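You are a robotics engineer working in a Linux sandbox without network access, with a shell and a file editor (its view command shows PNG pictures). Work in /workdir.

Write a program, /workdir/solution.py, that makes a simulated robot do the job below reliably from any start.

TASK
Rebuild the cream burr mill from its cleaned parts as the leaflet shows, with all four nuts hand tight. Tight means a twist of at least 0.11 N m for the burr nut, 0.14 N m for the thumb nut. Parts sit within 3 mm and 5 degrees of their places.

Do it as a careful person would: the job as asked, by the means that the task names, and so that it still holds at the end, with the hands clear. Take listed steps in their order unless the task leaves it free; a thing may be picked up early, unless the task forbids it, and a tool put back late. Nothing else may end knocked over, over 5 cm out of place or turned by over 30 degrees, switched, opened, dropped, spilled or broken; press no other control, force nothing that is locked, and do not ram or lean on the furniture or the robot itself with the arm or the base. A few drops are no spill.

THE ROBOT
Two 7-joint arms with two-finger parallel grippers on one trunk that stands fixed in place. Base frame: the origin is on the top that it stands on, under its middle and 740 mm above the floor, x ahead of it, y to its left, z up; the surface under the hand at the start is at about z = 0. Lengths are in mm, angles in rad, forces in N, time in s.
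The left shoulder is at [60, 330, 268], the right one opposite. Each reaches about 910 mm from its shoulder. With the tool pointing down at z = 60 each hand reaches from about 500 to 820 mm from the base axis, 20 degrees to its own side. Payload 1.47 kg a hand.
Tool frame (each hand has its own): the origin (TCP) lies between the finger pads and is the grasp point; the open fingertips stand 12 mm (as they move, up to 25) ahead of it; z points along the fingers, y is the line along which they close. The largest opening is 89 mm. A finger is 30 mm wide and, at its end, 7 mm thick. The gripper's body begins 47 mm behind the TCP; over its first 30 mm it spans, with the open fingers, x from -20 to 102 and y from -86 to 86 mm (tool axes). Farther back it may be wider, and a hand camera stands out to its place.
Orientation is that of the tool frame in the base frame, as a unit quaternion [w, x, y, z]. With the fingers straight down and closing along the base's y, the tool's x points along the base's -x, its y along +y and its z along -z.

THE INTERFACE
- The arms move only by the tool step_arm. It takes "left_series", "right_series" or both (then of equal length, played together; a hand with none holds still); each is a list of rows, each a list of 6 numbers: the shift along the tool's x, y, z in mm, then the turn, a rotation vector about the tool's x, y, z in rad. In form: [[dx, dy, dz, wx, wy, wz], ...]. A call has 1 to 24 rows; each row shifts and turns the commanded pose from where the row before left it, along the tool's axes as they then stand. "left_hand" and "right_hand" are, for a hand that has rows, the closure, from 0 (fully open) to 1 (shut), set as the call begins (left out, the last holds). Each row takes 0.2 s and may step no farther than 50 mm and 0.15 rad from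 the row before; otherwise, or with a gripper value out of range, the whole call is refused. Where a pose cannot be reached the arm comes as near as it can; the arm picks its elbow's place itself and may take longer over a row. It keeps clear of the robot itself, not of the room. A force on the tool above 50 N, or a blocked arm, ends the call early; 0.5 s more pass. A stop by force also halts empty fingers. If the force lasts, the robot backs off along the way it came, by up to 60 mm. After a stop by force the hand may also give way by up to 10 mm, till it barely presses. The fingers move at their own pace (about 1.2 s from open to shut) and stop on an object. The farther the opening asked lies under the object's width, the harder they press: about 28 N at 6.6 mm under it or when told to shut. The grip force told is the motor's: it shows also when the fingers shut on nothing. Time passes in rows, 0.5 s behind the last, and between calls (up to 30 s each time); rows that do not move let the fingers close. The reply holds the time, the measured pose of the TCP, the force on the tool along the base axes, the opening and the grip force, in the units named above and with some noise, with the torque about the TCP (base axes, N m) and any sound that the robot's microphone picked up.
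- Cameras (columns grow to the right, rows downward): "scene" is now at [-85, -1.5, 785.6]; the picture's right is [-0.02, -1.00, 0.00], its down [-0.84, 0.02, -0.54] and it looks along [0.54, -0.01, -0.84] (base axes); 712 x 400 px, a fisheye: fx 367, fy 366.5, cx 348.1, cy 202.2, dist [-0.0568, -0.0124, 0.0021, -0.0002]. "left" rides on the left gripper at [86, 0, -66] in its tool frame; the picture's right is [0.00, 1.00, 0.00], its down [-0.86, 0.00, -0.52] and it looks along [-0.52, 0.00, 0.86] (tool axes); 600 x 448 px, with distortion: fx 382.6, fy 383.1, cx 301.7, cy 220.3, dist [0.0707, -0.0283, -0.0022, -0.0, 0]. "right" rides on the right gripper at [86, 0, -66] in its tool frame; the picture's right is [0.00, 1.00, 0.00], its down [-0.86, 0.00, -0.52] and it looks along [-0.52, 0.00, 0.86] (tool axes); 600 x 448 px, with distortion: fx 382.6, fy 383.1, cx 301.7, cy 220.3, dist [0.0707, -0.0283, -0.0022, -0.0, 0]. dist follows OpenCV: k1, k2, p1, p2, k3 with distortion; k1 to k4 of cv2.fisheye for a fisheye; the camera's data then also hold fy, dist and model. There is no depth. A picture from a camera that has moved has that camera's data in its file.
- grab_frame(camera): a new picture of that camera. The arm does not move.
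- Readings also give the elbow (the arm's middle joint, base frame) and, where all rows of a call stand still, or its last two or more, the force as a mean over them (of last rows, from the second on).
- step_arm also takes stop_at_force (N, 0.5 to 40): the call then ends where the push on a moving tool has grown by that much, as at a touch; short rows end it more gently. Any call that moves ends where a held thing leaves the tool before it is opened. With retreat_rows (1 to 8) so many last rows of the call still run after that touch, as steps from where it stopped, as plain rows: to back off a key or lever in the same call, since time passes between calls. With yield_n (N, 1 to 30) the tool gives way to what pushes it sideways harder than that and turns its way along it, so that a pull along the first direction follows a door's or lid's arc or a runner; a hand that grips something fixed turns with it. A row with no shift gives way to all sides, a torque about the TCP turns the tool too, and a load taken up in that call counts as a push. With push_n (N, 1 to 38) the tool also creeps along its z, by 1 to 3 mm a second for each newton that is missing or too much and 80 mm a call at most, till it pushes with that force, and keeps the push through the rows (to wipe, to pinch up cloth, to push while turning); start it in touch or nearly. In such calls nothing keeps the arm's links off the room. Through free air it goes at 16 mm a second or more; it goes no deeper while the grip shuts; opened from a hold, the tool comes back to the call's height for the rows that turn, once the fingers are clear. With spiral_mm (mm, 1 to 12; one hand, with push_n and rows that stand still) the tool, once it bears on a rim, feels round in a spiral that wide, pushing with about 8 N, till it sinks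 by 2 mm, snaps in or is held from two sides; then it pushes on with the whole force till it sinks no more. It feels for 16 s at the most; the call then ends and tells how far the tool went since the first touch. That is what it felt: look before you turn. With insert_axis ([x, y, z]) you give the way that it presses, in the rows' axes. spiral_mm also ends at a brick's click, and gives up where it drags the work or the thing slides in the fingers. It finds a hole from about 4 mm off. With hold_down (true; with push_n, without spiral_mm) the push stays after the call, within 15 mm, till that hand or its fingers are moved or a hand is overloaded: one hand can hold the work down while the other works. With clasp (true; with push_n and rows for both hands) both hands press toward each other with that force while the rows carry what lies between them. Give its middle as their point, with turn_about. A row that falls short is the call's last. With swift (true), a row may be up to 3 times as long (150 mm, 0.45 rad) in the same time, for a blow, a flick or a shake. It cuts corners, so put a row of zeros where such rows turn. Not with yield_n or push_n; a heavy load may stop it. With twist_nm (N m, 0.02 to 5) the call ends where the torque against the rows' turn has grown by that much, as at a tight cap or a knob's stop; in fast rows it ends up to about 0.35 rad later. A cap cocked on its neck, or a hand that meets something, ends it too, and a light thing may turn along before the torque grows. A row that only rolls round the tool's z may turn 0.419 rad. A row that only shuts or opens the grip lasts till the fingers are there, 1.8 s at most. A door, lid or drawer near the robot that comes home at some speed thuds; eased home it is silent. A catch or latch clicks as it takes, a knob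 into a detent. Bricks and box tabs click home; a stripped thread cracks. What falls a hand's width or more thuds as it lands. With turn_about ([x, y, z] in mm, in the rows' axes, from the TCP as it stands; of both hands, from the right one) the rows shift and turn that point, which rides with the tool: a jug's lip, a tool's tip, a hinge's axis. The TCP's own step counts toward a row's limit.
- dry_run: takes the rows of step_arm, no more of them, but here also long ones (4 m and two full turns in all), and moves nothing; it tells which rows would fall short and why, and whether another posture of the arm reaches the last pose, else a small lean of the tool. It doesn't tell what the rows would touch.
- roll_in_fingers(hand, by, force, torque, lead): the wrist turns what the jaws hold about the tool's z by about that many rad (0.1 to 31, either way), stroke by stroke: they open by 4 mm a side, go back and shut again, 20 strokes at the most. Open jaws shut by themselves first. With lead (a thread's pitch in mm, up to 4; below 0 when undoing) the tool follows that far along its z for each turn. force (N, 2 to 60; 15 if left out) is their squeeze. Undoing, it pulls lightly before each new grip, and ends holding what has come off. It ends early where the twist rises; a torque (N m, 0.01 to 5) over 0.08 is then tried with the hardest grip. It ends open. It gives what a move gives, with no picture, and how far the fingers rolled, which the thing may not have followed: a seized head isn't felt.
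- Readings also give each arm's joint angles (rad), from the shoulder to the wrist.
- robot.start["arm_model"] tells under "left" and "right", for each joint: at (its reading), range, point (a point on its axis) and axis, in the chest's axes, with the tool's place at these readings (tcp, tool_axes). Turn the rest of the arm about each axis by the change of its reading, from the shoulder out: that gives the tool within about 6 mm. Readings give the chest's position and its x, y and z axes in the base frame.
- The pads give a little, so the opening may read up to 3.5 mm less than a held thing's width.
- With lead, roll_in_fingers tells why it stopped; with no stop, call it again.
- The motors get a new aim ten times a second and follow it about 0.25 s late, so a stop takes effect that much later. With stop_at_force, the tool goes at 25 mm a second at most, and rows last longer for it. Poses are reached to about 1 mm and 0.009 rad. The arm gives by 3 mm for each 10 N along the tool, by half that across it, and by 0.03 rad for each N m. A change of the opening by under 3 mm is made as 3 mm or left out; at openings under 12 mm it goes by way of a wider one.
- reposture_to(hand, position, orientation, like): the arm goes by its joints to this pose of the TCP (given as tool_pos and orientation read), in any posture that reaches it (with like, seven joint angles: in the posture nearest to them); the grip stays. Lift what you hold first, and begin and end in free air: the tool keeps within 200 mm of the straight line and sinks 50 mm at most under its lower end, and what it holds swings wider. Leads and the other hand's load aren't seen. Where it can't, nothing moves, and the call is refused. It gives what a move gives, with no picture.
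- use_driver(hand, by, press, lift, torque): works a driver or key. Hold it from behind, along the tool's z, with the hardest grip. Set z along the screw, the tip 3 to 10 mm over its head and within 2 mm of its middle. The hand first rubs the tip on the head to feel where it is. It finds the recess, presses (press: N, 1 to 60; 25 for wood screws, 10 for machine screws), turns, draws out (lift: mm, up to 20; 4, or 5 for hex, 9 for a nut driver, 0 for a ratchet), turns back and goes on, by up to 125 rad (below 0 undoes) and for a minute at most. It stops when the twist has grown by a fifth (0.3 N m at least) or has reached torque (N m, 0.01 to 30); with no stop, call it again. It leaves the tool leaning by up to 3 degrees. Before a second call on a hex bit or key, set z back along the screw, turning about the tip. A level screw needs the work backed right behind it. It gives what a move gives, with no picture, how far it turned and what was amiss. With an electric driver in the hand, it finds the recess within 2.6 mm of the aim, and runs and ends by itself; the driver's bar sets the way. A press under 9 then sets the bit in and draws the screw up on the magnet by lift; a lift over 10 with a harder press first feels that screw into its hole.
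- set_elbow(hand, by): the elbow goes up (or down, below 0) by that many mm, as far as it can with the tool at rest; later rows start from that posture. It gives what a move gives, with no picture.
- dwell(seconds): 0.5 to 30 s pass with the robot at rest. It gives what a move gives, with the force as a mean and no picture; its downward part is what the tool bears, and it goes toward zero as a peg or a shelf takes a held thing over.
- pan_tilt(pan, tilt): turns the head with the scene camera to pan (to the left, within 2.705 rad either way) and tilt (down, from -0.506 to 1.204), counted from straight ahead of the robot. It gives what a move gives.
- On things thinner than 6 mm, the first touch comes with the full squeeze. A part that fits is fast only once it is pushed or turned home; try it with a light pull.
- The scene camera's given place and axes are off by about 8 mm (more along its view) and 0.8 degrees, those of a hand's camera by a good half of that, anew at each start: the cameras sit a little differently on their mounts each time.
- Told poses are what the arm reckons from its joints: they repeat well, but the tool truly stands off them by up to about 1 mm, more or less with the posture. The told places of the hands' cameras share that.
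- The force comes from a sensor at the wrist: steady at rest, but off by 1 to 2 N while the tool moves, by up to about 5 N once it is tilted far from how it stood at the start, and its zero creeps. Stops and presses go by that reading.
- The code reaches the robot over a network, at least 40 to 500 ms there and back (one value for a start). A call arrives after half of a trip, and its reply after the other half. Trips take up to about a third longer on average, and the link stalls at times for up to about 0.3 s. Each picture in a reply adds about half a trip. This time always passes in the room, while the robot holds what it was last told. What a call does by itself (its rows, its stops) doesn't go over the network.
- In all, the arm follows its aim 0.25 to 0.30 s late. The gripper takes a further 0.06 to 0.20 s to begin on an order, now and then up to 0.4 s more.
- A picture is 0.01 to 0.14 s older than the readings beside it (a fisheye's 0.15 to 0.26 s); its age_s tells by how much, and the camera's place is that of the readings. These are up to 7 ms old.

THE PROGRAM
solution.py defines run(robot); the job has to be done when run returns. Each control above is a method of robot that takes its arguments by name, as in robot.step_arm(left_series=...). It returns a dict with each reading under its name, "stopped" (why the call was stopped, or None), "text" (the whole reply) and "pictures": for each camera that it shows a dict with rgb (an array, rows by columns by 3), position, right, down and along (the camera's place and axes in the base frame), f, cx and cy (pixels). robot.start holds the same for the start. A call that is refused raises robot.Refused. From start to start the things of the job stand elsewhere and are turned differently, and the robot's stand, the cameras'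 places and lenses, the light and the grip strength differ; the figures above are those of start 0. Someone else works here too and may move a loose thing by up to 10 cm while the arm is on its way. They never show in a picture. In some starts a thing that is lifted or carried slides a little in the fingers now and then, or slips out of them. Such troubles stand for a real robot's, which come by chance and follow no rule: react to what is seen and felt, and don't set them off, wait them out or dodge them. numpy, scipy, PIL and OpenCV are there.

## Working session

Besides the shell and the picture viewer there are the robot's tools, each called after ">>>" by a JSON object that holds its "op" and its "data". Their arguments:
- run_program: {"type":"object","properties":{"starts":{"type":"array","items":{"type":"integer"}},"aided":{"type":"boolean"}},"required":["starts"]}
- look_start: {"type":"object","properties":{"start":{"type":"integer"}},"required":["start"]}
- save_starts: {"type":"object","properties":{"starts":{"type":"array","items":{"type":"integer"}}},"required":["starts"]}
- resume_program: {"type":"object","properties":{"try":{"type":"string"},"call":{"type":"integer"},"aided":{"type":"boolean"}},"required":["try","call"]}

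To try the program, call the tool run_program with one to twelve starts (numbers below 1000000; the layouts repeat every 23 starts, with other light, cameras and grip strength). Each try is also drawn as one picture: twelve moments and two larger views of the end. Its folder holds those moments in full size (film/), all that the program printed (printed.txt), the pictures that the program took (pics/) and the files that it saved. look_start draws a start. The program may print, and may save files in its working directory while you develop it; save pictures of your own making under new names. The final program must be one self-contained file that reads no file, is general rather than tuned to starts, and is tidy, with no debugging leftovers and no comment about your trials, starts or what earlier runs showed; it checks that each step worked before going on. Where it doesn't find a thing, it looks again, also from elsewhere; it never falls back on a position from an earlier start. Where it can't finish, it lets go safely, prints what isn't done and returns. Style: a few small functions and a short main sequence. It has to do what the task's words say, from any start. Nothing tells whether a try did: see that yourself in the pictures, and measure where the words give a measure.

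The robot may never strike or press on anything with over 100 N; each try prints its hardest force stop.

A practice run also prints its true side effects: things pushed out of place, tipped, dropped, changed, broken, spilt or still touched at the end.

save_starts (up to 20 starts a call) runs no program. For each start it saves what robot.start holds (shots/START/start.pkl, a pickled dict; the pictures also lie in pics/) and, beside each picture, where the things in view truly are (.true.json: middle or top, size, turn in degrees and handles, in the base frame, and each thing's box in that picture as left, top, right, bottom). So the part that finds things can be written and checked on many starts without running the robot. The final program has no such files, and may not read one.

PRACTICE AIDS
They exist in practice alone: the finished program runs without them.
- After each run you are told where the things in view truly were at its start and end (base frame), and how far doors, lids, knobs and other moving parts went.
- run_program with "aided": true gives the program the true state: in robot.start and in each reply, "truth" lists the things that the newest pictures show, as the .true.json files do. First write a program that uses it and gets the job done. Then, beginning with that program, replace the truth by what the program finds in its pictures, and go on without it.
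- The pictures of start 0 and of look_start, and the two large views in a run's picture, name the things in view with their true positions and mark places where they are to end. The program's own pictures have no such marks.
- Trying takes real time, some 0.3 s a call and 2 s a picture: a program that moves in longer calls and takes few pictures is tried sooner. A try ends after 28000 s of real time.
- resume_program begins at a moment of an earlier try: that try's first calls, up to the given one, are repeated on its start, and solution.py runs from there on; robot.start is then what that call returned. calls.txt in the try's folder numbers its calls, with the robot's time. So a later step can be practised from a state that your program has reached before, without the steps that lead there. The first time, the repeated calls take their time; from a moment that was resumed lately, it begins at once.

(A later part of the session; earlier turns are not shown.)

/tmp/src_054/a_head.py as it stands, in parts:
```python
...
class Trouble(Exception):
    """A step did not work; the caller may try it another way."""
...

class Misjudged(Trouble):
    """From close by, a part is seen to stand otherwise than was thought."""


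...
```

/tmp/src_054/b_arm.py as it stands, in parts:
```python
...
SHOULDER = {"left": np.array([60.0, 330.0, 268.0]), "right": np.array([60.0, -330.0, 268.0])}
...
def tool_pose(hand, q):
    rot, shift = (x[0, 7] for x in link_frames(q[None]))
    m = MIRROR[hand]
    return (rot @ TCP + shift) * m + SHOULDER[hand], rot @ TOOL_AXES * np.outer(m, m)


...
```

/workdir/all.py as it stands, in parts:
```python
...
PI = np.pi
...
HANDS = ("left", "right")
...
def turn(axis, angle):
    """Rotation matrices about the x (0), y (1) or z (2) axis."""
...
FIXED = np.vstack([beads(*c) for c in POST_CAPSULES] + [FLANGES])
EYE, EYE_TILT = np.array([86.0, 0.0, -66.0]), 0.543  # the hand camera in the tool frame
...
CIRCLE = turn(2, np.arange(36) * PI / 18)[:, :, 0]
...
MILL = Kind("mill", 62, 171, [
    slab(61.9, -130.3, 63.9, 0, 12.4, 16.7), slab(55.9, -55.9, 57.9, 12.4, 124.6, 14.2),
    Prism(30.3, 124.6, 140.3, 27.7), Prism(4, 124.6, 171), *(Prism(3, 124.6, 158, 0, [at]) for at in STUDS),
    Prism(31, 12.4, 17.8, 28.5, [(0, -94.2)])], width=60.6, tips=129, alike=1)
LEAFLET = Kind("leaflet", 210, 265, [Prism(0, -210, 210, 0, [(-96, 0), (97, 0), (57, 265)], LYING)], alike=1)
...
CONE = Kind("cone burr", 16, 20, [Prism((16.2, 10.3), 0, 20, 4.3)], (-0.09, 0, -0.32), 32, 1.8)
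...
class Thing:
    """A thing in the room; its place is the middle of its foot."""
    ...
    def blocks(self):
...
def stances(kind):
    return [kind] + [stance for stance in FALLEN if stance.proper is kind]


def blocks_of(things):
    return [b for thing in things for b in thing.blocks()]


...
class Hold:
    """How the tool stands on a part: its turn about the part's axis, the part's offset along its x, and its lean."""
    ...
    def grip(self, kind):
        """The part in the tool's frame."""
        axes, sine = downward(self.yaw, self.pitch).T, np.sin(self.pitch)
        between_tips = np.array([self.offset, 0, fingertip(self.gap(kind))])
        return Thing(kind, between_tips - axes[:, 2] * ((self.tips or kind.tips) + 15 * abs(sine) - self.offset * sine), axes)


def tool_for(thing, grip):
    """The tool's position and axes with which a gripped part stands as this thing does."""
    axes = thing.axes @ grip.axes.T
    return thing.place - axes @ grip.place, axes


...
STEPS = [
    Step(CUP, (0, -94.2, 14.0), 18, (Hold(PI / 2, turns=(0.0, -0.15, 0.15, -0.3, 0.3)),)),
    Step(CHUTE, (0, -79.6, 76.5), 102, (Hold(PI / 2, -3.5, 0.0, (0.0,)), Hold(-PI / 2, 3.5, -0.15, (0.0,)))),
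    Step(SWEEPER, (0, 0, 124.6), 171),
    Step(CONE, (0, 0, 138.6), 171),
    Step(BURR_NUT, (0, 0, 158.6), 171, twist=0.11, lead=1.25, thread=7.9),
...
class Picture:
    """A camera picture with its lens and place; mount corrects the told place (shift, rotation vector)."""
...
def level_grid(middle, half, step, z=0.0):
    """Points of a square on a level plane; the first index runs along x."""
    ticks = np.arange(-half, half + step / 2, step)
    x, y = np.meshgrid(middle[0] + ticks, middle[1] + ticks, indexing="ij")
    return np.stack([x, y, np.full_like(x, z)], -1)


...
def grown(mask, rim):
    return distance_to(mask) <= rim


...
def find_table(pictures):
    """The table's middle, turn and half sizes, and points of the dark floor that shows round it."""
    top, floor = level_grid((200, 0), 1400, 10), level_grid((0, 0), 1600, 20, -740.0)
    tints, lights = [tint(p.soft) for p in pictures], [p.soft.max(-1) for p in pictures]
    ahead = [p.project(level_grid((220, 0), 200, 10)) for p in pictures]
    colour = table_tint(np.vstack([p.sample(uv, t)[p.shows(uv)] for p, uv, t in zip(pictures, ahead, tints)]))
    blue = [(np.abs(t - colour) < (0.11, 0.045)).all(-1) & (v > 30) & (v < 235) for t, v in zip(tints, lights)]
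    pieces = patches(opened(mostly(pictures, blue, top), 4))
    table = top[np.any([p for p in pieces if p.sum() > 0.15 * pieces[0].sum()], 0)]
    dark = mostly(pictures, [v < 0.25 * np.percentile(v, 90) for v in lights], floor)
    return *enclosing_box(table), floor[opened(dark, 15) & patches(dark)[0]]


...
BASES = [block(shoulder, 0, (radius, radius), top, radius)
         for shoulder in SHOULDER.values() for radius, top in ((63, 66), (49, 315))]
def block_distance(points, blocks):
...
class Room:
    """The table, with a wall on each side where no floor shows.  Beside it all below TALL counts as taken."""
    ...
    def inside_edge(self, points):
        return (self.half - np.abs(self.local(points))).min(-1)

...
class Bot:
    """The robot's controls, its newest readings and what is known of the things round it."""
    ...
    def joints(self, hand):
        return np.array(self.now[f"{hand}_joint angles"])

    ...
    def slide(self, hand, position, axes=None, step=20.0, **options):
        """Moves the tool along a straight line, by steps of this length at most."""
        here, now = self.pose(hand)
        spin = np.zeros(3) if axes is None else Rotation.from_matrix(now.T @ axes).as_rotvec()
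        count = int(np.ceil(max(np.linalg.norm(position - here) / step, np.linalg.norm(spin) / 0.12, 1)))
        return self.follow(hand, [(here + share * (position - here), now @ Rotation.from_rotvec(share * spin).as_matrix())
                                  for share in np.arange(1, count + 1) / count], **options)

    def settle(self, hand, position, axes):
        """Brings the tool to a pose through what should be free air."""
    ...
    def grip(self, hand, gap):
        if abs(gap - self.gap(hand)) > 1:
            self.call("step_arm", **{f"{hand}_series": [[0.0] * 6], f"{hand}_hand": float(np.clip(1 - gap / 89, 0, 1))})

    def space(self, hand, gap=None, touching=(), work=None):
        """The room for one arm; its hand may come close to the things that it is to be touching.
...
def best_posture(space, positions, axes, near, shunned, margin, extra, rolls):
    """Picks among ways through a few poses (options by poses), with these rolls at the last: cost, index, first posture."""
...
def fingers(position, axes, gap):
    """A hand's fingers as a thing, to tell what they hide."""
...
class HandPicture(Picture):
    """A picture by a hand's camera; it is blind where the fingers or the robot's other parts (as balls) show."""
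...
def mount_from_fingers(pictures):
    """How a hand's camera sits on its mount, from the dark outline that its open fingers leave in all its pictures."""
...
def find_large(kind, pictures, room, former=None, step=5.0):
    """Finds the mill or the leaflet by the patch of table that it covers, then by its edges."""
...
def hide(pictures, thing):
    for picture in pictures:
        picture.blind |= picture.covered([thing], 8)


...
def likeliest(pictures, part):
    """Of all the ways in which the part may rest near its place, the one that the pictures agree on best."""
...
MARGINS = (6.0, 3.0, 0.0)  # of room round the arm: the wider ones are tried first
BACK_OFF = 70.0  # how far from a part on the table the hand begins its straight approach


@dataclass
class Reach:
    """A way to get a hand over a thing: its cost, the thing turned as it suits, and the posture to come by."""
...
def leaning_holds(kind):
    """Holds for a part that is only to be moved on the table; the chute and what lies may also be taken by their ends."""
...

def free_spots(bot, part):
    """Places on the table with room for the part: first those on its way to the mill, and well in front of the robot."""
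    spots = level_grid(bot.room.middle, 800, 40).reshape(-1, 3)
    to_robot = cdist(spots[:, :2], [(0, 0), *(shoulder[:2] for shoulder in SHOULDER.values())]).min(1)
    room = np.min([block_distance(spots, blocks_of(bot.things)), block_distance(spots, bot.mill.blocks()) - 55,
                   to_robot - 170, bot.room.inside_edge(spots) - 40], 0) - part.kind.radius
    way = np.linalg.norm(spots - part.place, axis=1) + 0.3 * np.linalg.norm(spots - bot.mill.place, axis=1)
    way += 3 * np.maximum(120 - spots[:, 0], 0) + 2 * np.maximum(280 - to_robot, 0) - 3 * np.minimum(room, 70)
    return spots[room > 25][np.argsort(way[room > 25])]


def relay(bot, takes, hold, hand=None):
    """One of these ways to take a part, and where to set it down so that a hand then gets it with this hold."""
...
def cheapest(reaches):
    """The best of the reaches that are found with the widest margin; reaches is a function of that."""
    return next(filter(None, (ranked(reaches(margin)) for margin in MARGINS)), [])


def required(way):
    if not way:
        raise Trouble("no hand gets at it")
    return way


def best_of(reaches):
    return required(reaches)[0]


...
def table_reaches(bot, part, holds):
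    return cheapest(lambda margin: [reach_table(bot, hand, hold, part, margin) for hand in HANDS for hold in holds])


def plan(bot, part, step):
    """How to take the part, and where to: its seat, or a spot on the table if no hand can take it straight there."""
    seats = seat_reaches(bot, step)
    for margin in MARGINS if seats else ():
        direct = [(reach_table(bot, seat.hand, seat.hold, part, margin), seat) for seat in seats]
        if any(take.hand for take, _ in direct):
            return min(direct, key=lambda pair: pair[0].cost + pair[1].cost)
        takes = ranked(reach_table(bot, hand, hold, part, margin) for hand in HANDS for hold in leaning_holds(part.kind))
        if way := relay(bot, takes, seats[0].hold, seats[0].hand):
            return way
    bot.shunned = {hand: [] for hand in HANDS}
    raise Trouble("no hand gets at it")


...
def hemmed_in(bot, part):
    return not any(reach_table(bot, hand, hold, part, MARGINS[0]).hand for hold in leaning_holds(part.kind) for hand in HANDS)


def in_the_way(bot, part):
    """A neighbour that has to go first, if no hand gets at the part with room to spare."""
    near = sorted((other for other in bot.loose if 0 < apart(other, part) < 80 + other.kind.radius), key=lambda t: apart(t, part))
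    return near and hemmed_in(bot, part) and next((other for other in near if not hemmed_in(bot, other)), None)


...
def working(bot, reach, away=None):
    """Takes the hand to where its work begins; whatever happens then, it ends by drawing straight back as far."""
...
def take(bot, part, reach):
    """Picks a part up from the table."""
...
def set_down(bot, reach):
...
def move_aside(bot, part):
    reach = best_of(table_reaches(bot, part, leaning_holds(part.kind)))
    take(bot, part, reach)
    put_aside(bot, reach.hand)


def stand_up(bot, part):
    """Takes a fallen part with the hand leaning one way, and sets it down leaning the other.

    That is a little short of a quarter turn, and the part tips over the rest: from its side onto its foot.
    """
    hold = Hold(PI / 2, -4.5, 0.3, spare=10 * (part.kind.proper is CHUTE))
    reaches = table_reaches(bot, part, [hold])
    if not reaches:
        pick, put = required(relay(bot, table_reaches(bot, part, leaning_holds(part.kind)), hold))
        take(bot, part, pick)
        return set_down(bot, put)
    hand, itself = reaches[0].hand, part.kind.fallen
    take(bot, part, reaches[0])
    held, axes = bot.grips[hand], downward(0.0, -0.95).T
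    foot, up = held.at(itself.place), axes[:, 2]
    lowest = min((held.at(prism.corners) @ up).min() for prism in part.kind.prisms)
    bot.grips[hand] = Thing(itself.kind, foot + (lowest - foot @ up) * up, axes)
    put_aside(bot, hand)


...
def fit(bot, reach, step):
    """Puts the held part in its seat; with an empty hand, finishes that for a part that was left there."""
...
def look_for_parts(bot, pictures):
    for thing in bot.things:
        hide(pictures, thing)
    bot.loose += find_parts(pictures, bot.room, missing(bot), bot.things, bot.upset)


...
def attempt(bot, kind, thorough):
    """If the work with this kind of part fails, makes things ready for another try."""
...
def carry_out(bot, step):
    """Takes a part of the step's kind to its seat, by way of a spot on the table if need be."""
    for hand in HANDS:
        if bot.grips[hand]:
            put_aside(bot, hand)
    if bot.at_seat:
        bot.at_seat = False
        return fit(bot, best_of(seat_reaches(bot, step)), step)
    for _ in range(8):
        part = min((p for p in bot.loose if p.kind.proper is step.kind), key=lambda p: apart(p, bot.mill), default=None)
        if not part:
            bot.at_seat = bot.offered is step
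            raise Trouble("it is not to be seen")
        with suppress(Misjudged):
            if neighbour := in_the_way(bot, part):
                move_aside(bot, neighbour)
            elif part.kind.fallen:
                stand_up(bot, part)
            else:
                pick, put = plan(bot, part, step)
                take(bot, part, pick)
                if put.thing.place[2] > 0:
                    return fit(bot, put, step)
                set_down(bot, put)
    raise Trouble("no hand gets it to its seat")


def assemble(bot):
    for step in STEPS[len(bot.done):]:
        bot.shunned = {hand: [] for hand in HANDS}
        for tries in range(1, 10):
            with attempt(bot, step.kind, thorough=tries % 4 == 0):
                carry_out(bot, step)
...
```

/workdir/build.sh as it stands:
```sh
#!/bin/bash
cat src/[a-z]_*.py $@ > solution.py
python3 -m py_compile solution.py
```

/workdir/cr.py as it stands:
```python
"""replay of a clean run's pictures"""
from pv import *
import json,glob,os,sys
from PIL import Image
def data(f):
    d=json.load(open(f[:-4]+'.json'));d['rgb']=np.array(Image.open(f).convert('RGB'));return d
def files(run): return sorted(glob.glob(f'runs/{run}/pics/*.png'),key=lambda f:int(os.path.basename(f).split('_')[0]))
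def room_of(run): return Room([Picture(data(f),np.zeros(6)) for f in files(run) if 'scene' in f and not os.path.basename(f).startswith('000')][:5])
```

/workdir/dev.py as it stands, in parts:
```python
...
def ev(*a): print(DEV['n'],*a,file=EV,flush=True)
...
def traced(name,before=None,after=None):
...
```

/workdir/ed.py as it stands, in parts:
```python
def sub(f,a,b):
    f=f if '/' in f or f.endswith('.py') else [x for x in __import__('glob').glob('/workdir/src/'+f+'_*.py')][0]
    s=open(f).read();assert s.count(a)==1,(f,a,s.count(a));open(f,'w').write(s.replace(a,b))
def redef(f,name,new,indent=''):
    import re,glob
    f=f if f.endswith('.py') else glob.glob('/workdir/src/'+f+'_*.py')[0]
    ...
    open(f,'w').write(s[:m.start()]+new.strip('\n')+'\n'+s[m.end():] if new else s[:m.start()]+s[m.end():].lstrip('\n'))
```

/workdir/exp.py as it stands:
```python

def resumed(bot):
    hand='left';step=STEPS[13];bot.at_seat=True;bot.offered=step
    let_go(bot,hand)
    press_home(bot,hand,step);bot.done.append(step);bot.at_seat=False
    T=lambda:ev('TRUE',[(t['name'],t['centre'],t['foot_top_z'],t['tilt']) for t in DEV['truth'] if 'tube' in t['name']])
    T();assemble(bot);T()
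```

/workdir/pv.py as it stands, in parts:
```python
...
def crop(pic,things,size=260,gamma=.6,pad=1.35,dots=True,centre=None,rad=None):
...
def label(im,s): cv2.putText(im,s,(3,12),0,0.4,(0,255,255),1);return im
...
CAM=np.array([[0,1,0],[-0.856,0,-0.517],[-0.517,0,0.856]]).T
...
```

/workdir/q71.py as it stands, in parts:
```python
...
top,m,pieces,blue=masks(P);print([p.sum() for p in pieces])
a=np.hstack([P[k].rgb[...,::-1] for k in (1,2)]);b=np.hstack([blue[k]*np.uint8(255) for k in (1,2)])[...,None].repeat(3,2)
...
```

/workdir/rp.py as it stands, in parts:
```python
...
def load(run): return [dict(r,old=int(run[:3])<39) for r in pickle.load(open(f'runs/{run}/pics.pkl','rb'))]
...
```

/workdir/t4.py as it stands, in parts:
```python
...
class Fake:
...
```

```bash
cd /workdir; cat ed.py; cat >> cr.py <<'E'
def hp(f,gap=89):
    d=data(f);pic=Picture(d,np.zeros(6));ax=pic.told_axes@CAM.T;u,_,v=np.linalg.svd(ax);ax=u@v
    return HandPicture(d,MOUNT[f[:-4].split('_')[-1]],f[:-4].split('_')[-1],fingers(pic.told_place-ax@EYE,ax,gap),np.r_[FIXED])
MOUNT={h:np.zeros(6) for h in HANDS}
def num(f): return int(os.path.basename(f).split('_')[0])
E
cat > q74.py <<'E'
from cr import *
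run='054_start108';room=room_of(run);room.unknown=45
F=[f for f in files(run) if 'scene' not in f and num(f)>0]
first=[hp(f) for f in F[:13]]
for h in HANDS: MOUNT[h][:]=mount_from_fingers([p for p in first if p.hand==h])
print([num(f) for f in F])
b=Bot(Fake(108%23));b.room=room
b.leaflet=find_large(LEAFLET,first,room);hide(first,b.leaflet);b.mill=find_large(MILL,first,room);b.done=STEPS[:3]
print(b.mill.place,np.degrees(b.mill.yaw))
b.upset={CONE}
for lo,hi in ((255,280),(290,334),(362,402)):
    P=[hp(f) for f in F if lo<=num(f)<=hi];b.loose=[];look_for_parts(b,P)
    print(lo,[(t.kind.name,stances(t.kind.proper).index(t.kind),t.place[:2].round().tolist(),round(np.degrees(t.yaw))) for t in b.loose])
pickle.dump(dict(room=room.__dict__,leaflet=(b.leaflet.place,b.leaflet.axes),mill=(b.mill.place,b.mill.axes),loose=[(t.kind.name,stances(t.kind.proper).index(t.kind),t.place,t.axes) for t in b.loose]),open('s108.pkl','wb'))
E
time python3 q74.py
```

```text
def sub(f,a,b):
    f=f if '/' in f or f.endswith('.py') else [x for x in __import__('glob').glob('/workdir/src/'+f+'_*.py')][0]
    s=open(f).read();assert s.count(a)==1,(f,a,s.count(a));open(f,'w').write(s.replace(a,b))
def redef(f,name,new,indent=''):
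    import re,glob
    f=f if f.endswith('.py') else glob.glob('/workdir/src/'+f+'_*.py')[0]
    s=open(f).read();m=re.search(r'^'+indent+r'def '+name+r'\(.*?\n(?=\n*(?:'+(indent+'[^ \n]|' if indent else '')+r'[^ \n]|\Z))',s,re.S|re.M);assert m,name
    open(f,'w').write(s[:m.start()]+new.strip('\n')+'\n'+s[m.end():] if new else s[:m.start()]+s[m.end():].lstrip('\n'))
[25, 29, 34, 38, 41, 44, 49, 54, 59, 69, 73, 75, 79, 81, 85, 96, 98, 102, 104, 112, 119, 125, 133, 136, 139, 142, 150, 153, 162, 166, 170, 174, 176, 197, 199, 202, 205, 214, 216, 225, 228, 235, 238, 242, 244, 255, 263, 265, 274, 276, 279, 280, 290, 293, 296, 298, 300, 303, 306, 311, 322, 327, 331, 334, 345, 347, 349, 350, 362, 365, 368, 370, 372, 375, 379, 381, 385, 392, 395, 398, 402]
[434.9  85.7   0. ] -146.34147950641622
255 [('spacer', 0, [240.0, -105.0], 0), ('ring burr', 0, [252.0, 64.0], 0), ('stopper', 0, [293.0, 351.0], 0), ('thumb nut', 0, [118.0, -142.0], 0), ('spacer', 0, [99.0, -40.0], 0), ('cone burr', 2, [332.0, 215.0], -65)]
290 [('ring burr', 0, [251.0, 63.0], 0), ('burr nut', 0, [416.0, 455.0], 0), ('spacer', 0, [481.0, -188.0], 0), ('spacer', 0, [240.0, -103.0], 0), ('spacer', 0, [99.0, -38.0], 0), ('bean tube', 0, [174.0, 471.0], 0), ('stopper', 0, [293.0, 350.0], 0), ('thumb nut', 0, [244.0, -224.0], 0), ('thumb nut', 0, [416.0, -86.0], 0), ('thumb nut', 0, [118.0, -142.0], 0), ('burr carrier', 0, [395.0, -312.0], 15), ('cone burr', 2, [333.0, 214.0], 48)]
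362 [('burr nut', 0, [417.0, 455.0], 0), ('ring burr', 0, [251.0, 63.0], 0), ('spacer', 0, [481.0, -187.0], 0), ('stopper', 0, [292.0, 349.0], 0), ('thumb nut', 0, [244.0, -223.0], 0), ('spacer', 0, [99.0, -38.0], 0), ('spacer', 0, [240.0, -102.0], 0), ('bean tube', 0, [174.0, 472.0], 0), ('thumb nut', 0, [417.0, -86.0], 0), ('burr carrier', 0, [395.0, -311.0], 14), ('thumb nut', 0, [118.0, -141.0], 0), ('cone burr', 0, [333.0, 217.0], 0)]
real	0m37.203s
user	0m37.321s
sys	0m0.297s
```

```bash
cd /workdir; cat > q75.py <<'E'
from cr import *
def w108():
    S=pickle.load(open('s108.pkl','rb'));b=Bot(Fake(108%23));b.room=Room.__new__(Room);b.room.__dict__.update(S['room'])
    b.leaflet=Thing(LEAFLET,*S['leaflet']);b.mill=Thing(MILL,*S['mill']);b.done=STEPS[:3]
    b.loose=[Thing(stances(KIND[n])[k],p,a) for n,k,p,a in S['loose'] if n!='cone burr'];return b
if __name__=='__main__':
  b=w108()
  for k,yaw in [(0,0)]+[(2,y) for y in range(-180,180,30)]:
    part=Thing(stances(CONE)[k],np.array([332.,214,0]),turn(2,np.radians(yaw)));b.loose.append(part);t=time.time()
    su=table_reaches(b,part,[Hold(PI/2,-4.5,0.3)]);L=table_reaches(b,part,leaning_holds(part.kind))
    print(k,yaw,'stand',[(r.hand,round(r.cost,1)) for r in su],'lean',[(r.hand[0],round(r.hold.yaw,1),r.hold.pitch,round(r.cost,1)) for r in L[:4]],'relay',bool(L and k and relay(b,L,Hold(PI/2,-4.5,0.3))),round(time.time()-t,1))
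    b.loose.remove(part)
E
python3 q75.py
cat > q76.py <<'E'
from cr import *
run='054_start108';ims=[]
for n in (263,274,276,279,280,345,347,349,350):
    p=hp([f for f in files(run) if num(f)==n][0],50);ims.append(label(crop(p,[Thing(CONE,np.array([332.,214,0]))],300,dots=False,rad=60),str(n)))
cv2.imwrite('v/a.png',np.vstack([np.hstack(ims[:5]),np.hstack(ims[5:]+[ims[0]*0])]))
E
python3 q76.py
```

```text
0 0 stand [('right', np.float64(1.2)), ('left', np.float64(3.1))] lean [('r', 0.0, 0.3, np.float64(1.8)), ('r', 0.0, 0.55, np.float64(2.2)), ('r', 0.0, -0.55, np.float64(2.3))] relay False 1.5
2 -180 stand [('right', np.float64(2.0)), ('left', np.float64(3.1))] lean [('l', -1.6, 0.0, np.float64(1.6)), ('r', 1.6, 0.0, np.float64(1.6)), ('l', 1.6, 0.0, np.float64(1.6)), ('r', -1.6, 0.0, np.float64(1.7))] relay True 0.5
2 -150 stand [('right', np.float64(1.2))] lean [('r', 1.6, 0.3, np.float64(1.8)), ('r', -1.6, -0.55, np.float64(3.5))] relay True 0.3
2 -120 stand [('right', np.float64(1.8))] lean [('r', 1.6, 0.55, np.float64(2.4)), ('r', -1.6, -0.55, np.float64(2.5))] relay True 0.5
2 -90 stand [] lean [] relay False 0.6
2 -60 stand [] lean [] relay False 0.5
2 -30 stand [] lean [('l', 1.6, -1.0, np.float64(3.4))] relay True 1.1
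2 0 stand [] lean [('l', 1.6, 0.0, np.float64(1.6)), ('r', -1.6, 0.0, np.float64(1.6)), ('l', -1.6, 0.0, np.float64(1.6)), ('r', 1.6, 0.0, np.float64(1.7))] relay True 0.6
2 30 stand [] lean [('r', -1.6, 0.3, np.float64(1.8)), ('r', 1.6, -0.55, np.float64(3.5))] relay True 0.3
2 60 stand [] lean [('r', -1.6, 0.55, np.float64(2.4)), ('r', 1.6, -0.55, np.float64(2.5))] relay True 1.4
2 90 stand [] lean [] relay False 0.6
2 120 stand [] lean [] relay False 0.5
2 150 stand [] lean [('l', -1.6, -1.0, np.float64(3.4))] relay True 0.5
```

View /workdir/v/a.png

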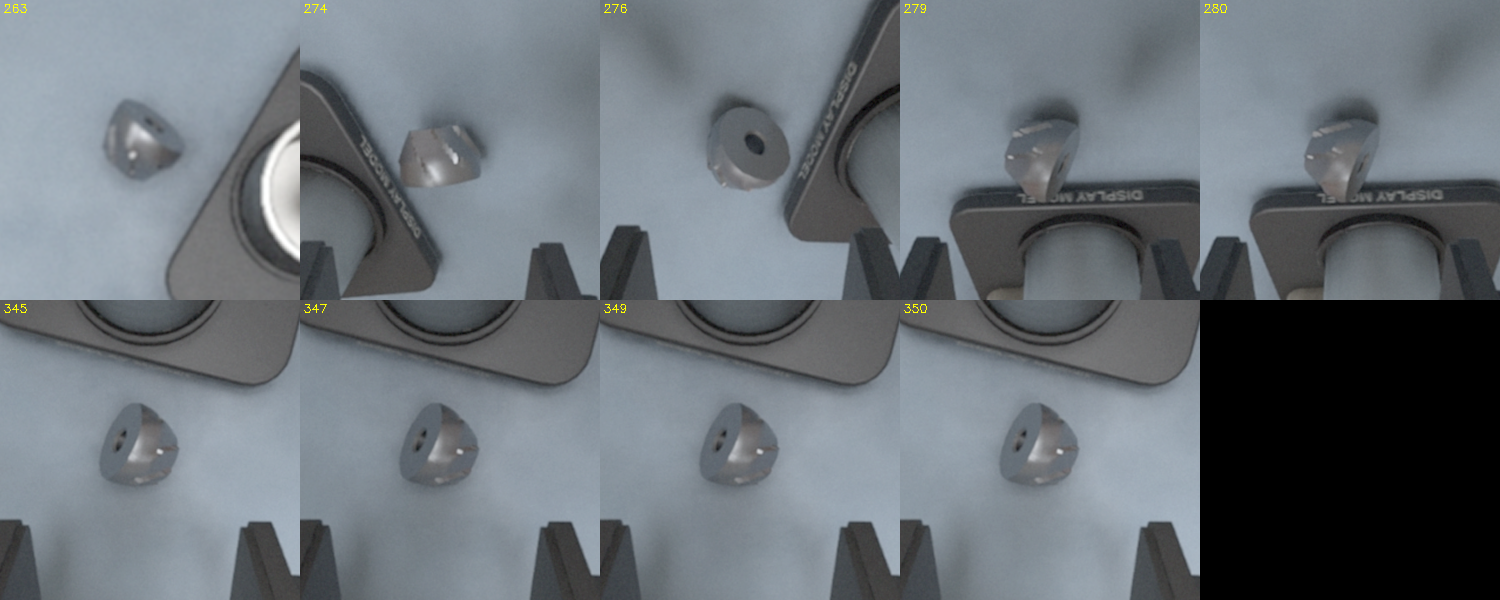

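```bash
cd /workdir; cat > ed26.py <<'E'
from ed import *
sub('d','''    table = top[np.any([p for p in pieces if p.sum() > 0.15 * pieces[0].sum()], 0)]
''','''    table = top[np.any([p for p in pieces if grown(pieces[0], 45)[p].any()], 0)]  # what stands on it may cut it up
''')
redef('j','free_spots','''
def from_robot(spots):
    return cdist(spots[:, :2], [(0, 0), *(shoulder[:2] for shoulder in SHOULDER.values())]).min(1)


def room_round(bot, spots, things):
    """How much room these things, the robot and the table's edge leave for work at spots of the table."""
    return np.min([block_distance(spots, blocks_of(things)), block_distance(spots, bot.mill.blocks()) - 55,
                   from_robot(spots) - 170, bot.room.inside_edge(spots) - 40], 0)


def free_spots(bot, part):
    """Places on the table with room for the part: first those on its way to the mill, and well in front of the robot."""
    spots = level_grid(bot.room.middle, 800, 40).reshape(-1, 3)
    room = room_round(bot, spots, bot.things) - part.kind.radius
    way = np.linalg.norm(spots - part.place, axis=1) + 0.3 * np.linalg.norm(spots - bot.mill.place, axis=1)
    way += 3 * np.maximum(120 - spots[:, 0], 0) + 2 * np.maximum(280 - from_robot(spots), 0) - 3 * np.minimum(room, 70)
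    return spots[room > 25][np.argsort(way[room > 25])]


def reach_behind(bot, hand, hold, part, margin):
    """For pushing a part toward more room with the flat of the shut fingers; the reach's thing is where they end."""
    others, ways = [thing for thing in bot.things if thing is not part], CIRCLE[::2]
    gain = room_round(bot, part.place + SHOVE * ways, others) - room_round(bot, part.place[None], others)
    passing = block_distance(part.place + ways[:, None] * np.linspace(0, SHOVE, 8)[:, None], blocks_of(others) + BASES)
    free = (gain > -3) & (passing.min(1) > np.minimum(passing[:, 0], part.kind.radius + 5) - 2)
    if not free.any():
        return Reach(np.inf)
    ways, behind = ways[free], part.kind.radius + 12
    ends = [Thing(part.kind, part.place + (SHOVE - behind) * way, turn(2, np.arctan2(way[1], way[0]))) for way in ways]
    end, axes = (np.array(x) for x in zip(*(tool_for(thing, hold.grip(part.kind)) for thing in ends)))
    start = end - (SHOVE + 10) * ways
    line = np.stack([start - BACK_OFF * axes[:, :, 2], start, (start + end) / 2, end, end - BACK_OFF * axes[:, :, 2]], 1)
    cost, k, posture = best_posture(bot.space(hand, hold.width, [part], part.place), line, np.stack([axes] * 5, 1),
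                                    bot.joints(hand), bot.shunned[hand], margin, 0.04 * (SHOVE - gain[free]), ())
    return Reach(cost) if k is None else Reach(cost, hand, hold, ends[k], posture)
''')
sub('j','''BACK_OFF = 70.0  # how far from a part on the table the hand begins its straight approach
''','''BACK_OFF = 70.0  # how far from a part on the table the hand begins its straight approach
SHOVE = 80.0  # how far a part is pushed to get it into the open
PUSHING = [Hold(yaw, 0.0, pitch, width=1, tips=3) for pitch in (0.0, -0.3, 0.3, -0.55, 0.55, -0.8) for yaw in (PI / 2, -PI / 2)]
''')
sub('j','''    if not way:
        raise Trouble("no hand gets at it")
''','''    if not way:
        raise Unreachable("no hand gets at it")
''')
sub('j','''    bot.shunned = {hand: [] for hand in HANDS}
    raise Trouble("no hand gets at it")
''','''    bot.shunned = {hand: [] for hand in HANDS}
    raise Unreachable("no hand gets at it")
''')
sub('k','''def stand_up(bot, part):
''','''def push_out(bot, part):
    """Slides a part that leaves no room for the open fingers into the open; it then has to be found anew."""
    reach = best_of(cheapest(lambda margin: [reach_behind(bot, hand, hold, part, margin) for hand in HANDS for hold in PUSHING]))
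    hand, (end, axes) = reach.hand, tool_for(reach.thing, reach.hold.grip(part.kind))
    bot.grip(hand, reach.hold.width)
    with working(bot, reach):
        bot.settle(hand, tool_pose(hand, reach.posture)[0] + BACK_OFF * axes[:, 2], axes)
        bot.loose.remove(part)
        bot.last_seen = reach.thing.place
        bot.slide(hand, end, axes, step=5, stop_at_force=4)
    raise Trouble("it had to be pushed into the open")


def stand_up(bot, part):
''')
sub('l','''        with suppress(Misjudged):
            if neighbour := in_the_way(bot, part):
                move_aside(bot, neighbour)
            elif part.kind.fallen:
                stand_up(bot, part)
            else:
                pick, put = plan(bot, part, step)
                take(bot, part, pick)
                if put.thing.place[2] > 0:
                    return fit(bot, put, step)
                set_down(bot, put)
''','''        try:
            if neighbour := in_the_way(bot, part):
                move_aside(bot, neighbour)
            elif part.kind.fallen:
                stand_up(bot, part)
            else:
                pick, put = plan(bot, part, step)
                take(bot, part, pick)
                if put.thing.place[2] > 0:
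                    return fit(bot, put, step)
                set_down(bot, put)
        except Misjudged:
            continue
        except Unreachable:
            if part in bot.loose and hemmed_in(bot, part):
                push_out(bot, part)
            raise
''')
sub('a','''class Misjudged(Trouble):
''','''class Unreachable(Trouble):
    """No hand has room to get at a thing."""


class Misjudged(Trouble):
''')
E
python3 ed26.py; sed -n 22,50p src/a_head.py; sed -n 12,60p src/b_arm.py
cat > q77.py <<'E'
from q75 import *
b=w108()
for k,yaw in [(2,-90),(2,-60)]:
    part=Thing(stances(CONE)[k],np.array([332.,214,0]),turn(2,np.radians(yaw)));b.loose.append(part);t=time.time()
    R=cheapest(lambda margin: [reach_behind(b, hand, hold, part, margin) for hand in HANDS for hold in PUSHING])
    print(yaw,[(r.hand[0],round(r.hold.yaw,1),r.hold.pitch,round(float(r.cost),1),round(np.degrees(r.thing.yaw)),r.thing.place[:2].round().tolist()) for r in R[:5]],round(time.time()-t,1))
    r=R[0];e,a=tool_for(r.thing,r.hold.grip(part.kind));print(e,a,tool_pose(r.hand,r.posture)[0])
    b.loose.remove(part)
E
python3 q77.py; cat res.py
```

```text
HANDS = ("left", "right")


class Trouble(Exception):
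    """A step did not work; the caller may try it another way."""


class Blocked(Trouble):
    """The arm did not get where it was to go."""


class Unreachable(Trouble):
    """No hand has room to get at a thing."""


class Misjudged(Trouble):
    """From close by, a part is seen to stand otherwise than was thought."""


class Lost(Trouble):
    """The mill is not where it was."""


class Refusal(Blocked):
    """The robot did not take a call."""


FAILURES = (Trouble, ValueError, IndexError)  # the last two where a picture gives nothing to reckon with

    (0, (0, 0, -250), (0, 0, -10), 49), (1, (0, 30, 0), (0, 60, 0), 47),
    (2, (0, 76, -8), (0, 76, 122), 48), (2, (0, 35, 122), (0, -8, 122), 48), (2, (0, 0, 155), (0, 0, 190), 46),
    (3, (15, 15, 220), (52, 30, 293), 46), (3, (52, -5, 293), (52, -70, 293), 45),
    (4, (30, -75, 320), (-25, -75, 385), 42), (4, (-25, -35, 385), (-25, 0, 385), 44),
    (4, (-25, 0, 420), (-25, 0, 500), 44), (5, (-25, -20, 530), (-25, -55, 570), 34),
    (5, (-25, -55, 605), (-25, -55, 640), 36), (6, (-25, -20, 635), (-25, 45, 635), 39),
    (6, (-63, 0, 642), (-101, 0, 630), 41), (6, (-101, 0, 660), (-101, 0, 720), 42)]
HAND_CAPSULES = [  # in the tool frame: body, motor box, camera and its stalk
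    ((3, 18, -130), (3, 18, -66), 36), ((3, -18, -130), (3, -18, -66), 36), ((-42, 0, -104), (-42, 0, -84), 22),
    ((45, 0, -114), (70, 0, -94), 13), ((93, 0, -75), (93, 0, -75), 23)]
POST_CAPSULES = [((0, 0, 10), (0, 0, 25), 53), ((-35, 0, 62), (35, 0, 62), 30), ((5, 0, 110), (-170, 0, 730), 22),
                 ((-150, 0, 790), (-150, 0, 790), 110)] + [((-98, y, 92), (64, y, 92), 14) for y in (-18, 0, 18)]


def beads(a, b, radius):
    """A capsule as a row of balls (x, y, z, radius)."""
    count = int(np.ceil(np.linalg.norm(np.subtract(a, b)) / (0.85 * radius))) + 1
    return np.c_[np.linspace(a, b, count), np.full(count, radius)]


FLANGES = [(x + 50 * np.cos(a), y + 50 * np.sin(a), 2, 16) for x, y, _ in SHOULDER.values() for a in np.arange(20) * PI / 10]
FIXED = np.vstack([beads(*c) for c in POST_CAPSULES] + [FLANGES])
EYE, EYE_TILT = np.array([86.0, 0.0, -66.0]), 0.543  # the hand camera in the tool frame


def fingertip(gap):
    """How far the fingertips stand ahead of the TCP at this opening."""
    return np.sqrt(55.0 ** 2 - (gap / 2 - 9) ** 2) - 31.0


def body(gap, load=None):
    """The arm as balls: their link, their place with all joints at zero, and their radius."""
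    tip, hand = fingertip(gap), [beads(*c) for c in HAND_CAPSULES]
    for side in (-1, 1):
        hand += [beads((x, side * (gap / 2 + 5), tip - 9), (x, side * (gap / 2 + 8), -20), 10) for x in (-8, 8)]
        hand.append(beads((0, side * (gap / 2 + 15), -35), (0, side * (gap / 2 + 24), -60), 20))
    hand = np.vstack(hand + ([] if load is None else [load]))
    hand[:, :3] = TCP + hand[:, :3] @ TOOL_AXES
    balls = np.vstack([np.insert(beads(*c[1:]), 0, c[0], 1) for c in LINK_CAPSULES] + [np.insert(hand, 0, 7, 1)])
    return balls[:, 0].astype(int), balls[:, 1:4], balls[:, 4]


def berth(gap):
    """Balls round the hand, with all joints at zero, that the robot itself keeps off its arms' bases and shoulders."""
    half = np.array([(106, 18, -86, 21), (-42, 10, -101, 39), (0, 43 + 0.31 * gap, -55, 37),
                     (-3, 5 + gap / 2, 7, 30), (8, 21, -172, 54)])
    balls = np.vstack([half, half * (1, -1, 1, 1)])
    return np.full(len(balls), 7), TCP + balls[:, :3] @ TOOL_AXES, balls[:, 3]

-90 [('r', 1.6, 0.3, 4.1, -160, [285.0, 197.0]), ('r', -1.6, 0.3, 4.3, 40, [370.0, 246.0])] 1.4
[282.9 203.5  29.7] [[-0.3  0.9  0.1]
 [ 0.9  0.3 -0.3]
 [-0.3  0.  -1. ]] [360.4 253.7  96.6]
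-60 [('r', 1.6, 0.3, 4.1, -160, [285.0, 197.0]), ('r', -1.6, 0.3, 4.3, 40, [370.0, 246.0])] 1.3
[282.9 203.5  29.7] [[-0.3  0.9  0.1]
 [ 0.9  0.3 -0.3]
 [-0.3  0.  -1. ]] [360.4 253.7  96.6]
# usage: res.py runs/NNN_startS CALL [exp.py]  -> builds solution that resumes from the state saved at that call (step start or a picture)
import sys,pickle,subprocess
S=pickle.load(open(sys.argv[1]+'/states.pkl','rb'));n=int(sys.argv[2])
s=S[n] if n in S else [r for r in pickle.load(open(sys.argv[1]+'/pics.pkl','rb')) if r['n']<=n][-1]['state']
s=dict(s,n=n);open('/tmp/data.py','w').write(f'RESUME={s!r}\n')
subprocess.run(['./build.sh','dev.py','/tmp/data.py']+sys.argv[3:])
```

```bash
cd /workdir; cat > q78.py <<'E'
from q75 import *
import subprocess
b=w108();run='054_start108'
F=[f for f in files(run) if 'scene' not in f and num(f)>0];first=[hp(f) for f in F[:13]]
for h in HANDS: MOUNT[h][:]=mount_from_fingers([p for p in first if p.hand==h])
part=Thing(stances(CONE)[2],np.array([332.,215,0]),turn(2,np.radians(-65)))
P=[hp(f,50) for f in F if num(f) in (274,276,279)];part=likeliest(P,part);print(part.kind.fallen.tilt,part.place,np.degrees(part.yaw))
b.loose.append(part)
def kname(k): return k.name+('*%d'%stances(k.proper).index(k) if k.fallen else '')
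def pk(t): return t and (kname(t.kind),t.place.tolist(),t.axes.tolist())
s=dict(room={k:np.array(v).tolist() for k,v in b.room.__dict__.items()},mount={h:MOUNT[h].tolist() for h in HANDS},grips={h:None for h in HANDS},leaflet=pk(b.leaflet),mill=pk(b.mill),loose=[pk(t) for t in b.loose],done=[0,1,2],n=243,at_seat=False,upset=['cone burr'],last_seen=[216.,256.,0.])
open('/tmp/data.py','w').write(f'RESUME={s!r}\n')
open('exp.py','w').write('''
traced('push_out',lambda b,p:ev(' PUSH',p.place[:2]))
def resumed(bot):
    for tries in range(1,6):
        with attempt(bot,CONE,thorough=tries%4==0):
            carry_out(bot,STEPS[3]);break
''')
subprocess.run(['./build.sh','dev.py','/tmp/data.py','exp.py'])
E
python3 q78.py
```

```text
2.0245819323134224 [332.4 214.8  -0. ] -66.14796756893296
```

>>> {"op": "resume_program", "data": {"try": "054_start108", "call": 243, "aided": true}}

```text
start 108: the program ran to its end; ended at 636 s after 117 calls; force stops 0; side effects: none; picture: runs/055_start108/film.png
truly, at the start (base frame, mm): burr mill middle [416.0, 114.0, 86.0], turned -146.0 degrees; dosing cup middle [241.0, 166.0, 26.0], turned 97.0 degrees; chute middle [550.0, 425.0, 17.0], turned -104.0 degrees; sweeper wheel middle [118.0, 226.0, 7.0], turned -70.0 degrees; cone burr middle [216.0, 256.0, 10.0], turned 102.0 degrees; burr carrier middle [404.0, -314.0, 8.0], turned -114.0 degrees; ring burr middle [252.0, 63.0, 11.0], turned -54.0 degrees; spacer middle [481.0, -187.0, 8.0], turned -140.0 degrees; bean tube stopper middle [293.0, 349.0, 15.0], turned -166.0 degrees; burr nut middle [416.0, 455.0, 9.0], turned 112.0 degrees; thumb nut middle [417.0, -86.0, 13.0], turned 8.0 degrees; thumb nut middle [118.0, -141.0, 13.0], turned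 165.0 degrees; thumb nut middle [244.0, -222.0, 13.0], turned -153.0 degrees; leaflet middle [649.0, -213.0, 133.0], turned -91.0 degrees
truly, at the end (base frame, mm): burr mill middle [416.0, 114.0, 86.0], turned -146.0 degrees; dosing cup middle [383.0, 165.0, 40.0], turned 145.0 degrees; chute middle [391.0, 153.0, 92.0], turned -146.0 degrees; sweeper wheel middle [434.0, 86.0, 132.0], turned -54.0 degrees; cone burr middle [435.0, 86.0, 149.0], turned 79.0 degrees; burr carrier middle [404.0, -314.0, 8.0], turned -114.0 degrees; ring burr middle [252.0, 63.0, 11.0], turned -54.0 degrees; bean tube middle [174.0, 470.0, 35.0], turned -171.0 degrees; bean tube stopper middle [293.0, 349.0, 15.0], turned -166.0 degrees; burr nut middle [416.0, 455.0, 9.0], turned 112.0 degrees; thumb nut middle [417.0, -86.0, 13.0], turned 8.0 degrees; thumb nut middle [118.0, -141.0, 13.0], turned 165.0 degrees; thumb nut middle [244.0, -222.0, 13.0], turned -153.0 degrees; leaflet middle [649.0, -213.0, 133.0], turned -91.0 degrees
cone burr: it had to be pushed into the open; trying again
```

```bash
cd /workdir; cut -c1-170 runs/055_start108/ev.txt | head -60; grep -v "reposture\|grab_frame" runs/055_start108/log.txt | head -8 | cut -c1-220
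```

```text
243 STEP 3 cone burr t=434 real=332
243   x stand_up no hand gets at it
243  PUSH [332.4 214.8]
249   x push_out it had to be pushed into the open
249   x carry_out it had to be pushed into the open
262 found 2 [('cone burr*2', 'e(8.6,10.5,11.0) y-156.9 TILT115')]
262 STEP 3 cone burr t=475 real=366
262  take right pitch 0.3 cost 1.7 [280.6 186.6]
275   exam cone burr*2 -> cone burr*2 10.4 e(0.1,0.6,11.0) y23.5 TILT115 0.47/1.00
276   spot* 2.6 e(2.1,-1.6,11.0) y44.0 TILT115 0.50/1.00 c0.85
276   x take it stands otherwise than it seemed
276   x stand_up it stands otherwise than it seemed
276  take left pitch 0.3 cost 2.6 [275.7 176.6]
288   exam cone burr*2 -> cone burr*2 2.1 e(1.0,0.7,11.0) y23.5 TILT115 0.47/1.00
289   spot* 0.3 e(1.4,0.7,11.0) y22.0 TILT115 0.39/1.00 c0.90
289   x take it stands otherwise than it seemed
289   x stand_up it stands otherwise than it seemed
289  take right pitch 0.3 cost 2.3 [275.3 178.6]
300   exam cone burr*2 -> cone burr*2 0.7 e(0.8,1.1,11.0) y22.5 TILT115 0.35/1.00
301   spot* 0.8 e(1.4,0.6,11.0) y21.7 TILT115 0.39/1.00 c0.92
303   spot* 0.6 e(0.9,0.5,11.0) y21.9 TILT115 0.42/1.00 c0.92
306   spot* 1.2 e(1.3,1.6,11.0) y22.5 TILT115 0.39/1.00 c0.73
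308   spot* 0.4 e(0.4,1.2,11.0) y23.9 TILT115 0.39/0.79 c0.46
309  took 30.8 27.0 [-0.2  0.4  0.9]
320   lower -2.2429791885647745 F [-0.4  0.5 -0.6]
322  take right pitch 0.0 cost 0.3 [325. -85.]
331   exam cone burr -> cone burr 3.0 e(0.5,0.5,0.0) 0.49/1.00
332   spot 0.2 e(0.8,0.5,0.0) 0.47/1.00 c0.84
334   spot 1.0 e(0.6,1.4,0.0) 0.42/1.00 c0.83
338   spot 0.5 e(0.3,1.0,0.0) 0.42/1.00 c0.66
340   spot 0.2 e(0.9,1.1,0.0) 0.49/0.79 c0.63
341  took 31.9 22.8 [ 0.4  0.1 -0.3]
350   grip [ 0.  0. -0.] t0 s0 e(0.5,1.1,0.5) TILT1 0.45/0.79
350   mill [0.3 1.  0. ] e(0.8,0.4,0.0) y-0.4 0.61/0.62 seat [0. 0. 0.]
352   grip [0. 0. 0.] t0 s0 e(-0.4,1.6,0.4) 0.40/0.80
352   mill [-0.2  0.2  0. ] e(0.6,0.6,0.0) y-0.4 0.63/0.62 seat [0. 0. 0.]
354   lower [ -0.   -0.5 143.9] F [ 0.   2.5 -1.8]
356   lower [ -0.3  -0.4 139.3] F [-1.1  0.5  0.7]
357   grip [0. 0. 0.] t0 s0 e(0.1,1.4,0.3) 0.29/0.76
360   seat cone  true e(-0.0,0.7,-0.4) mill e(0.5,0.4,0.0) y-0.3
360 TRUTH [('burr mill', [0.0, 171.0], 0), ('dosing cup', [14.0, 66.0], 0), ('chute', [74.0, 110.0], 2), ('sweeper wheel', [125.0, 139.0], 0), ('cone burr', [139.0, 159.0
360 END real=520 cpu=18 rss=212
244 438.4 step_arm {'right_series': (1, [0.0, 0.0, 0.0, 0.0, 0.0, 0.0]), 'right_hand': 0.9887640449438202} [324.3 235.6  95.9] F [-0.4  0.  -0.5] Tz 0.02 gap 0.0 19.3 q [1.29, 0.83, -0.12, 1.19, -0.15, 1.31, -0.84] 
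246 443.4 step_arm {'right_series': (8, [0.68, -0.76, 70.19, 0.0, -0.0, 0.0]), 'stop_at_force': 6} [366.7 235.   29.5] F [-0.4  0.1 -0.5] Tz 0.02 gap 0.0 20.3 q [1.21, 1.04, -0.12, 1.01, -0.11, 1.31, -0.74] 
247 444.4 step_arm {'right_series': (1, [-0.43, 1.12, -0.11, 0.0, -0.0, -0.0]), 'stop_at_force': 6} [367.8 235.1  29.8] F [-0.1  0.1 -0.3] Tz 0.01 gap 0.0 19.7 q [1.21, 1.05, -0.12, 1.0, -0.11, 1.31, -0.74] 
248 448.7 step_arm {'right_series': (18, [-0.27, -89.95, 0.09, 0.0, -0.0, -0.0]), 'stop_at_force': 4} [282.9 204.3  29.9] F [-0.1  0.3 -0.3] Tz 0.01 gap 0.0 20.0 q [1.32, 0.8, -0.1, 1.45, -0.14, 1.14, -0.61] 
249 452.2 step_arm {'right_series': (4, [-0.51, 0.21, -69.78, 0.0, 0.0, 0.0]), 'stop_at_force': 10} [276.7 223.9  96.8] F [-0.2  0.1 -0.2] Tz 0.01 gap 0.0 20.2 q [1.32, 0.76, -0.08, 1.3, -0.14, 1.32, -0.62] 
261 475.3 step_arm {'right_series': (1, [0.0, 0.0, 0.0, 0.0, 0.0, 0.0]), 'right_hand': 0.0} [190.5 157.4 259.4] F [-0.3  0.1 -0.3] Tz -0.01 gap 88.8 0.0 q [1.27, -0.22, 0.03, 2.4, 0.02, 0.41, -0.02] 
263 477.6 step_arm {'right_series': (1, [0.0, 0.0, 0.0, 0.0, 0.0, 0.0]), 'right_hand': 0.4337078651685393} [190.5 157.4 259.3] F [-0.3  0.  -0.4] Tz 0.0 gap 49.9 0.1 q [1.27, -0.22, 0.03, 2.4, 0.02, 0.41, -0.02] 
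270 488.6 step_arm {'right_series': (1, [0.0, 0.0, 0.0, 0.0, 0.0, -0.1]), 'stop_at_force': 10} [303.8 208.7  95.2] F [ 0.1  0.  -0.6] Tz 0.02 gap 49.9 0.1 q [1.09, 0.79, 0.03, 1.25, 0.08, 1.39, 0.23] 
```

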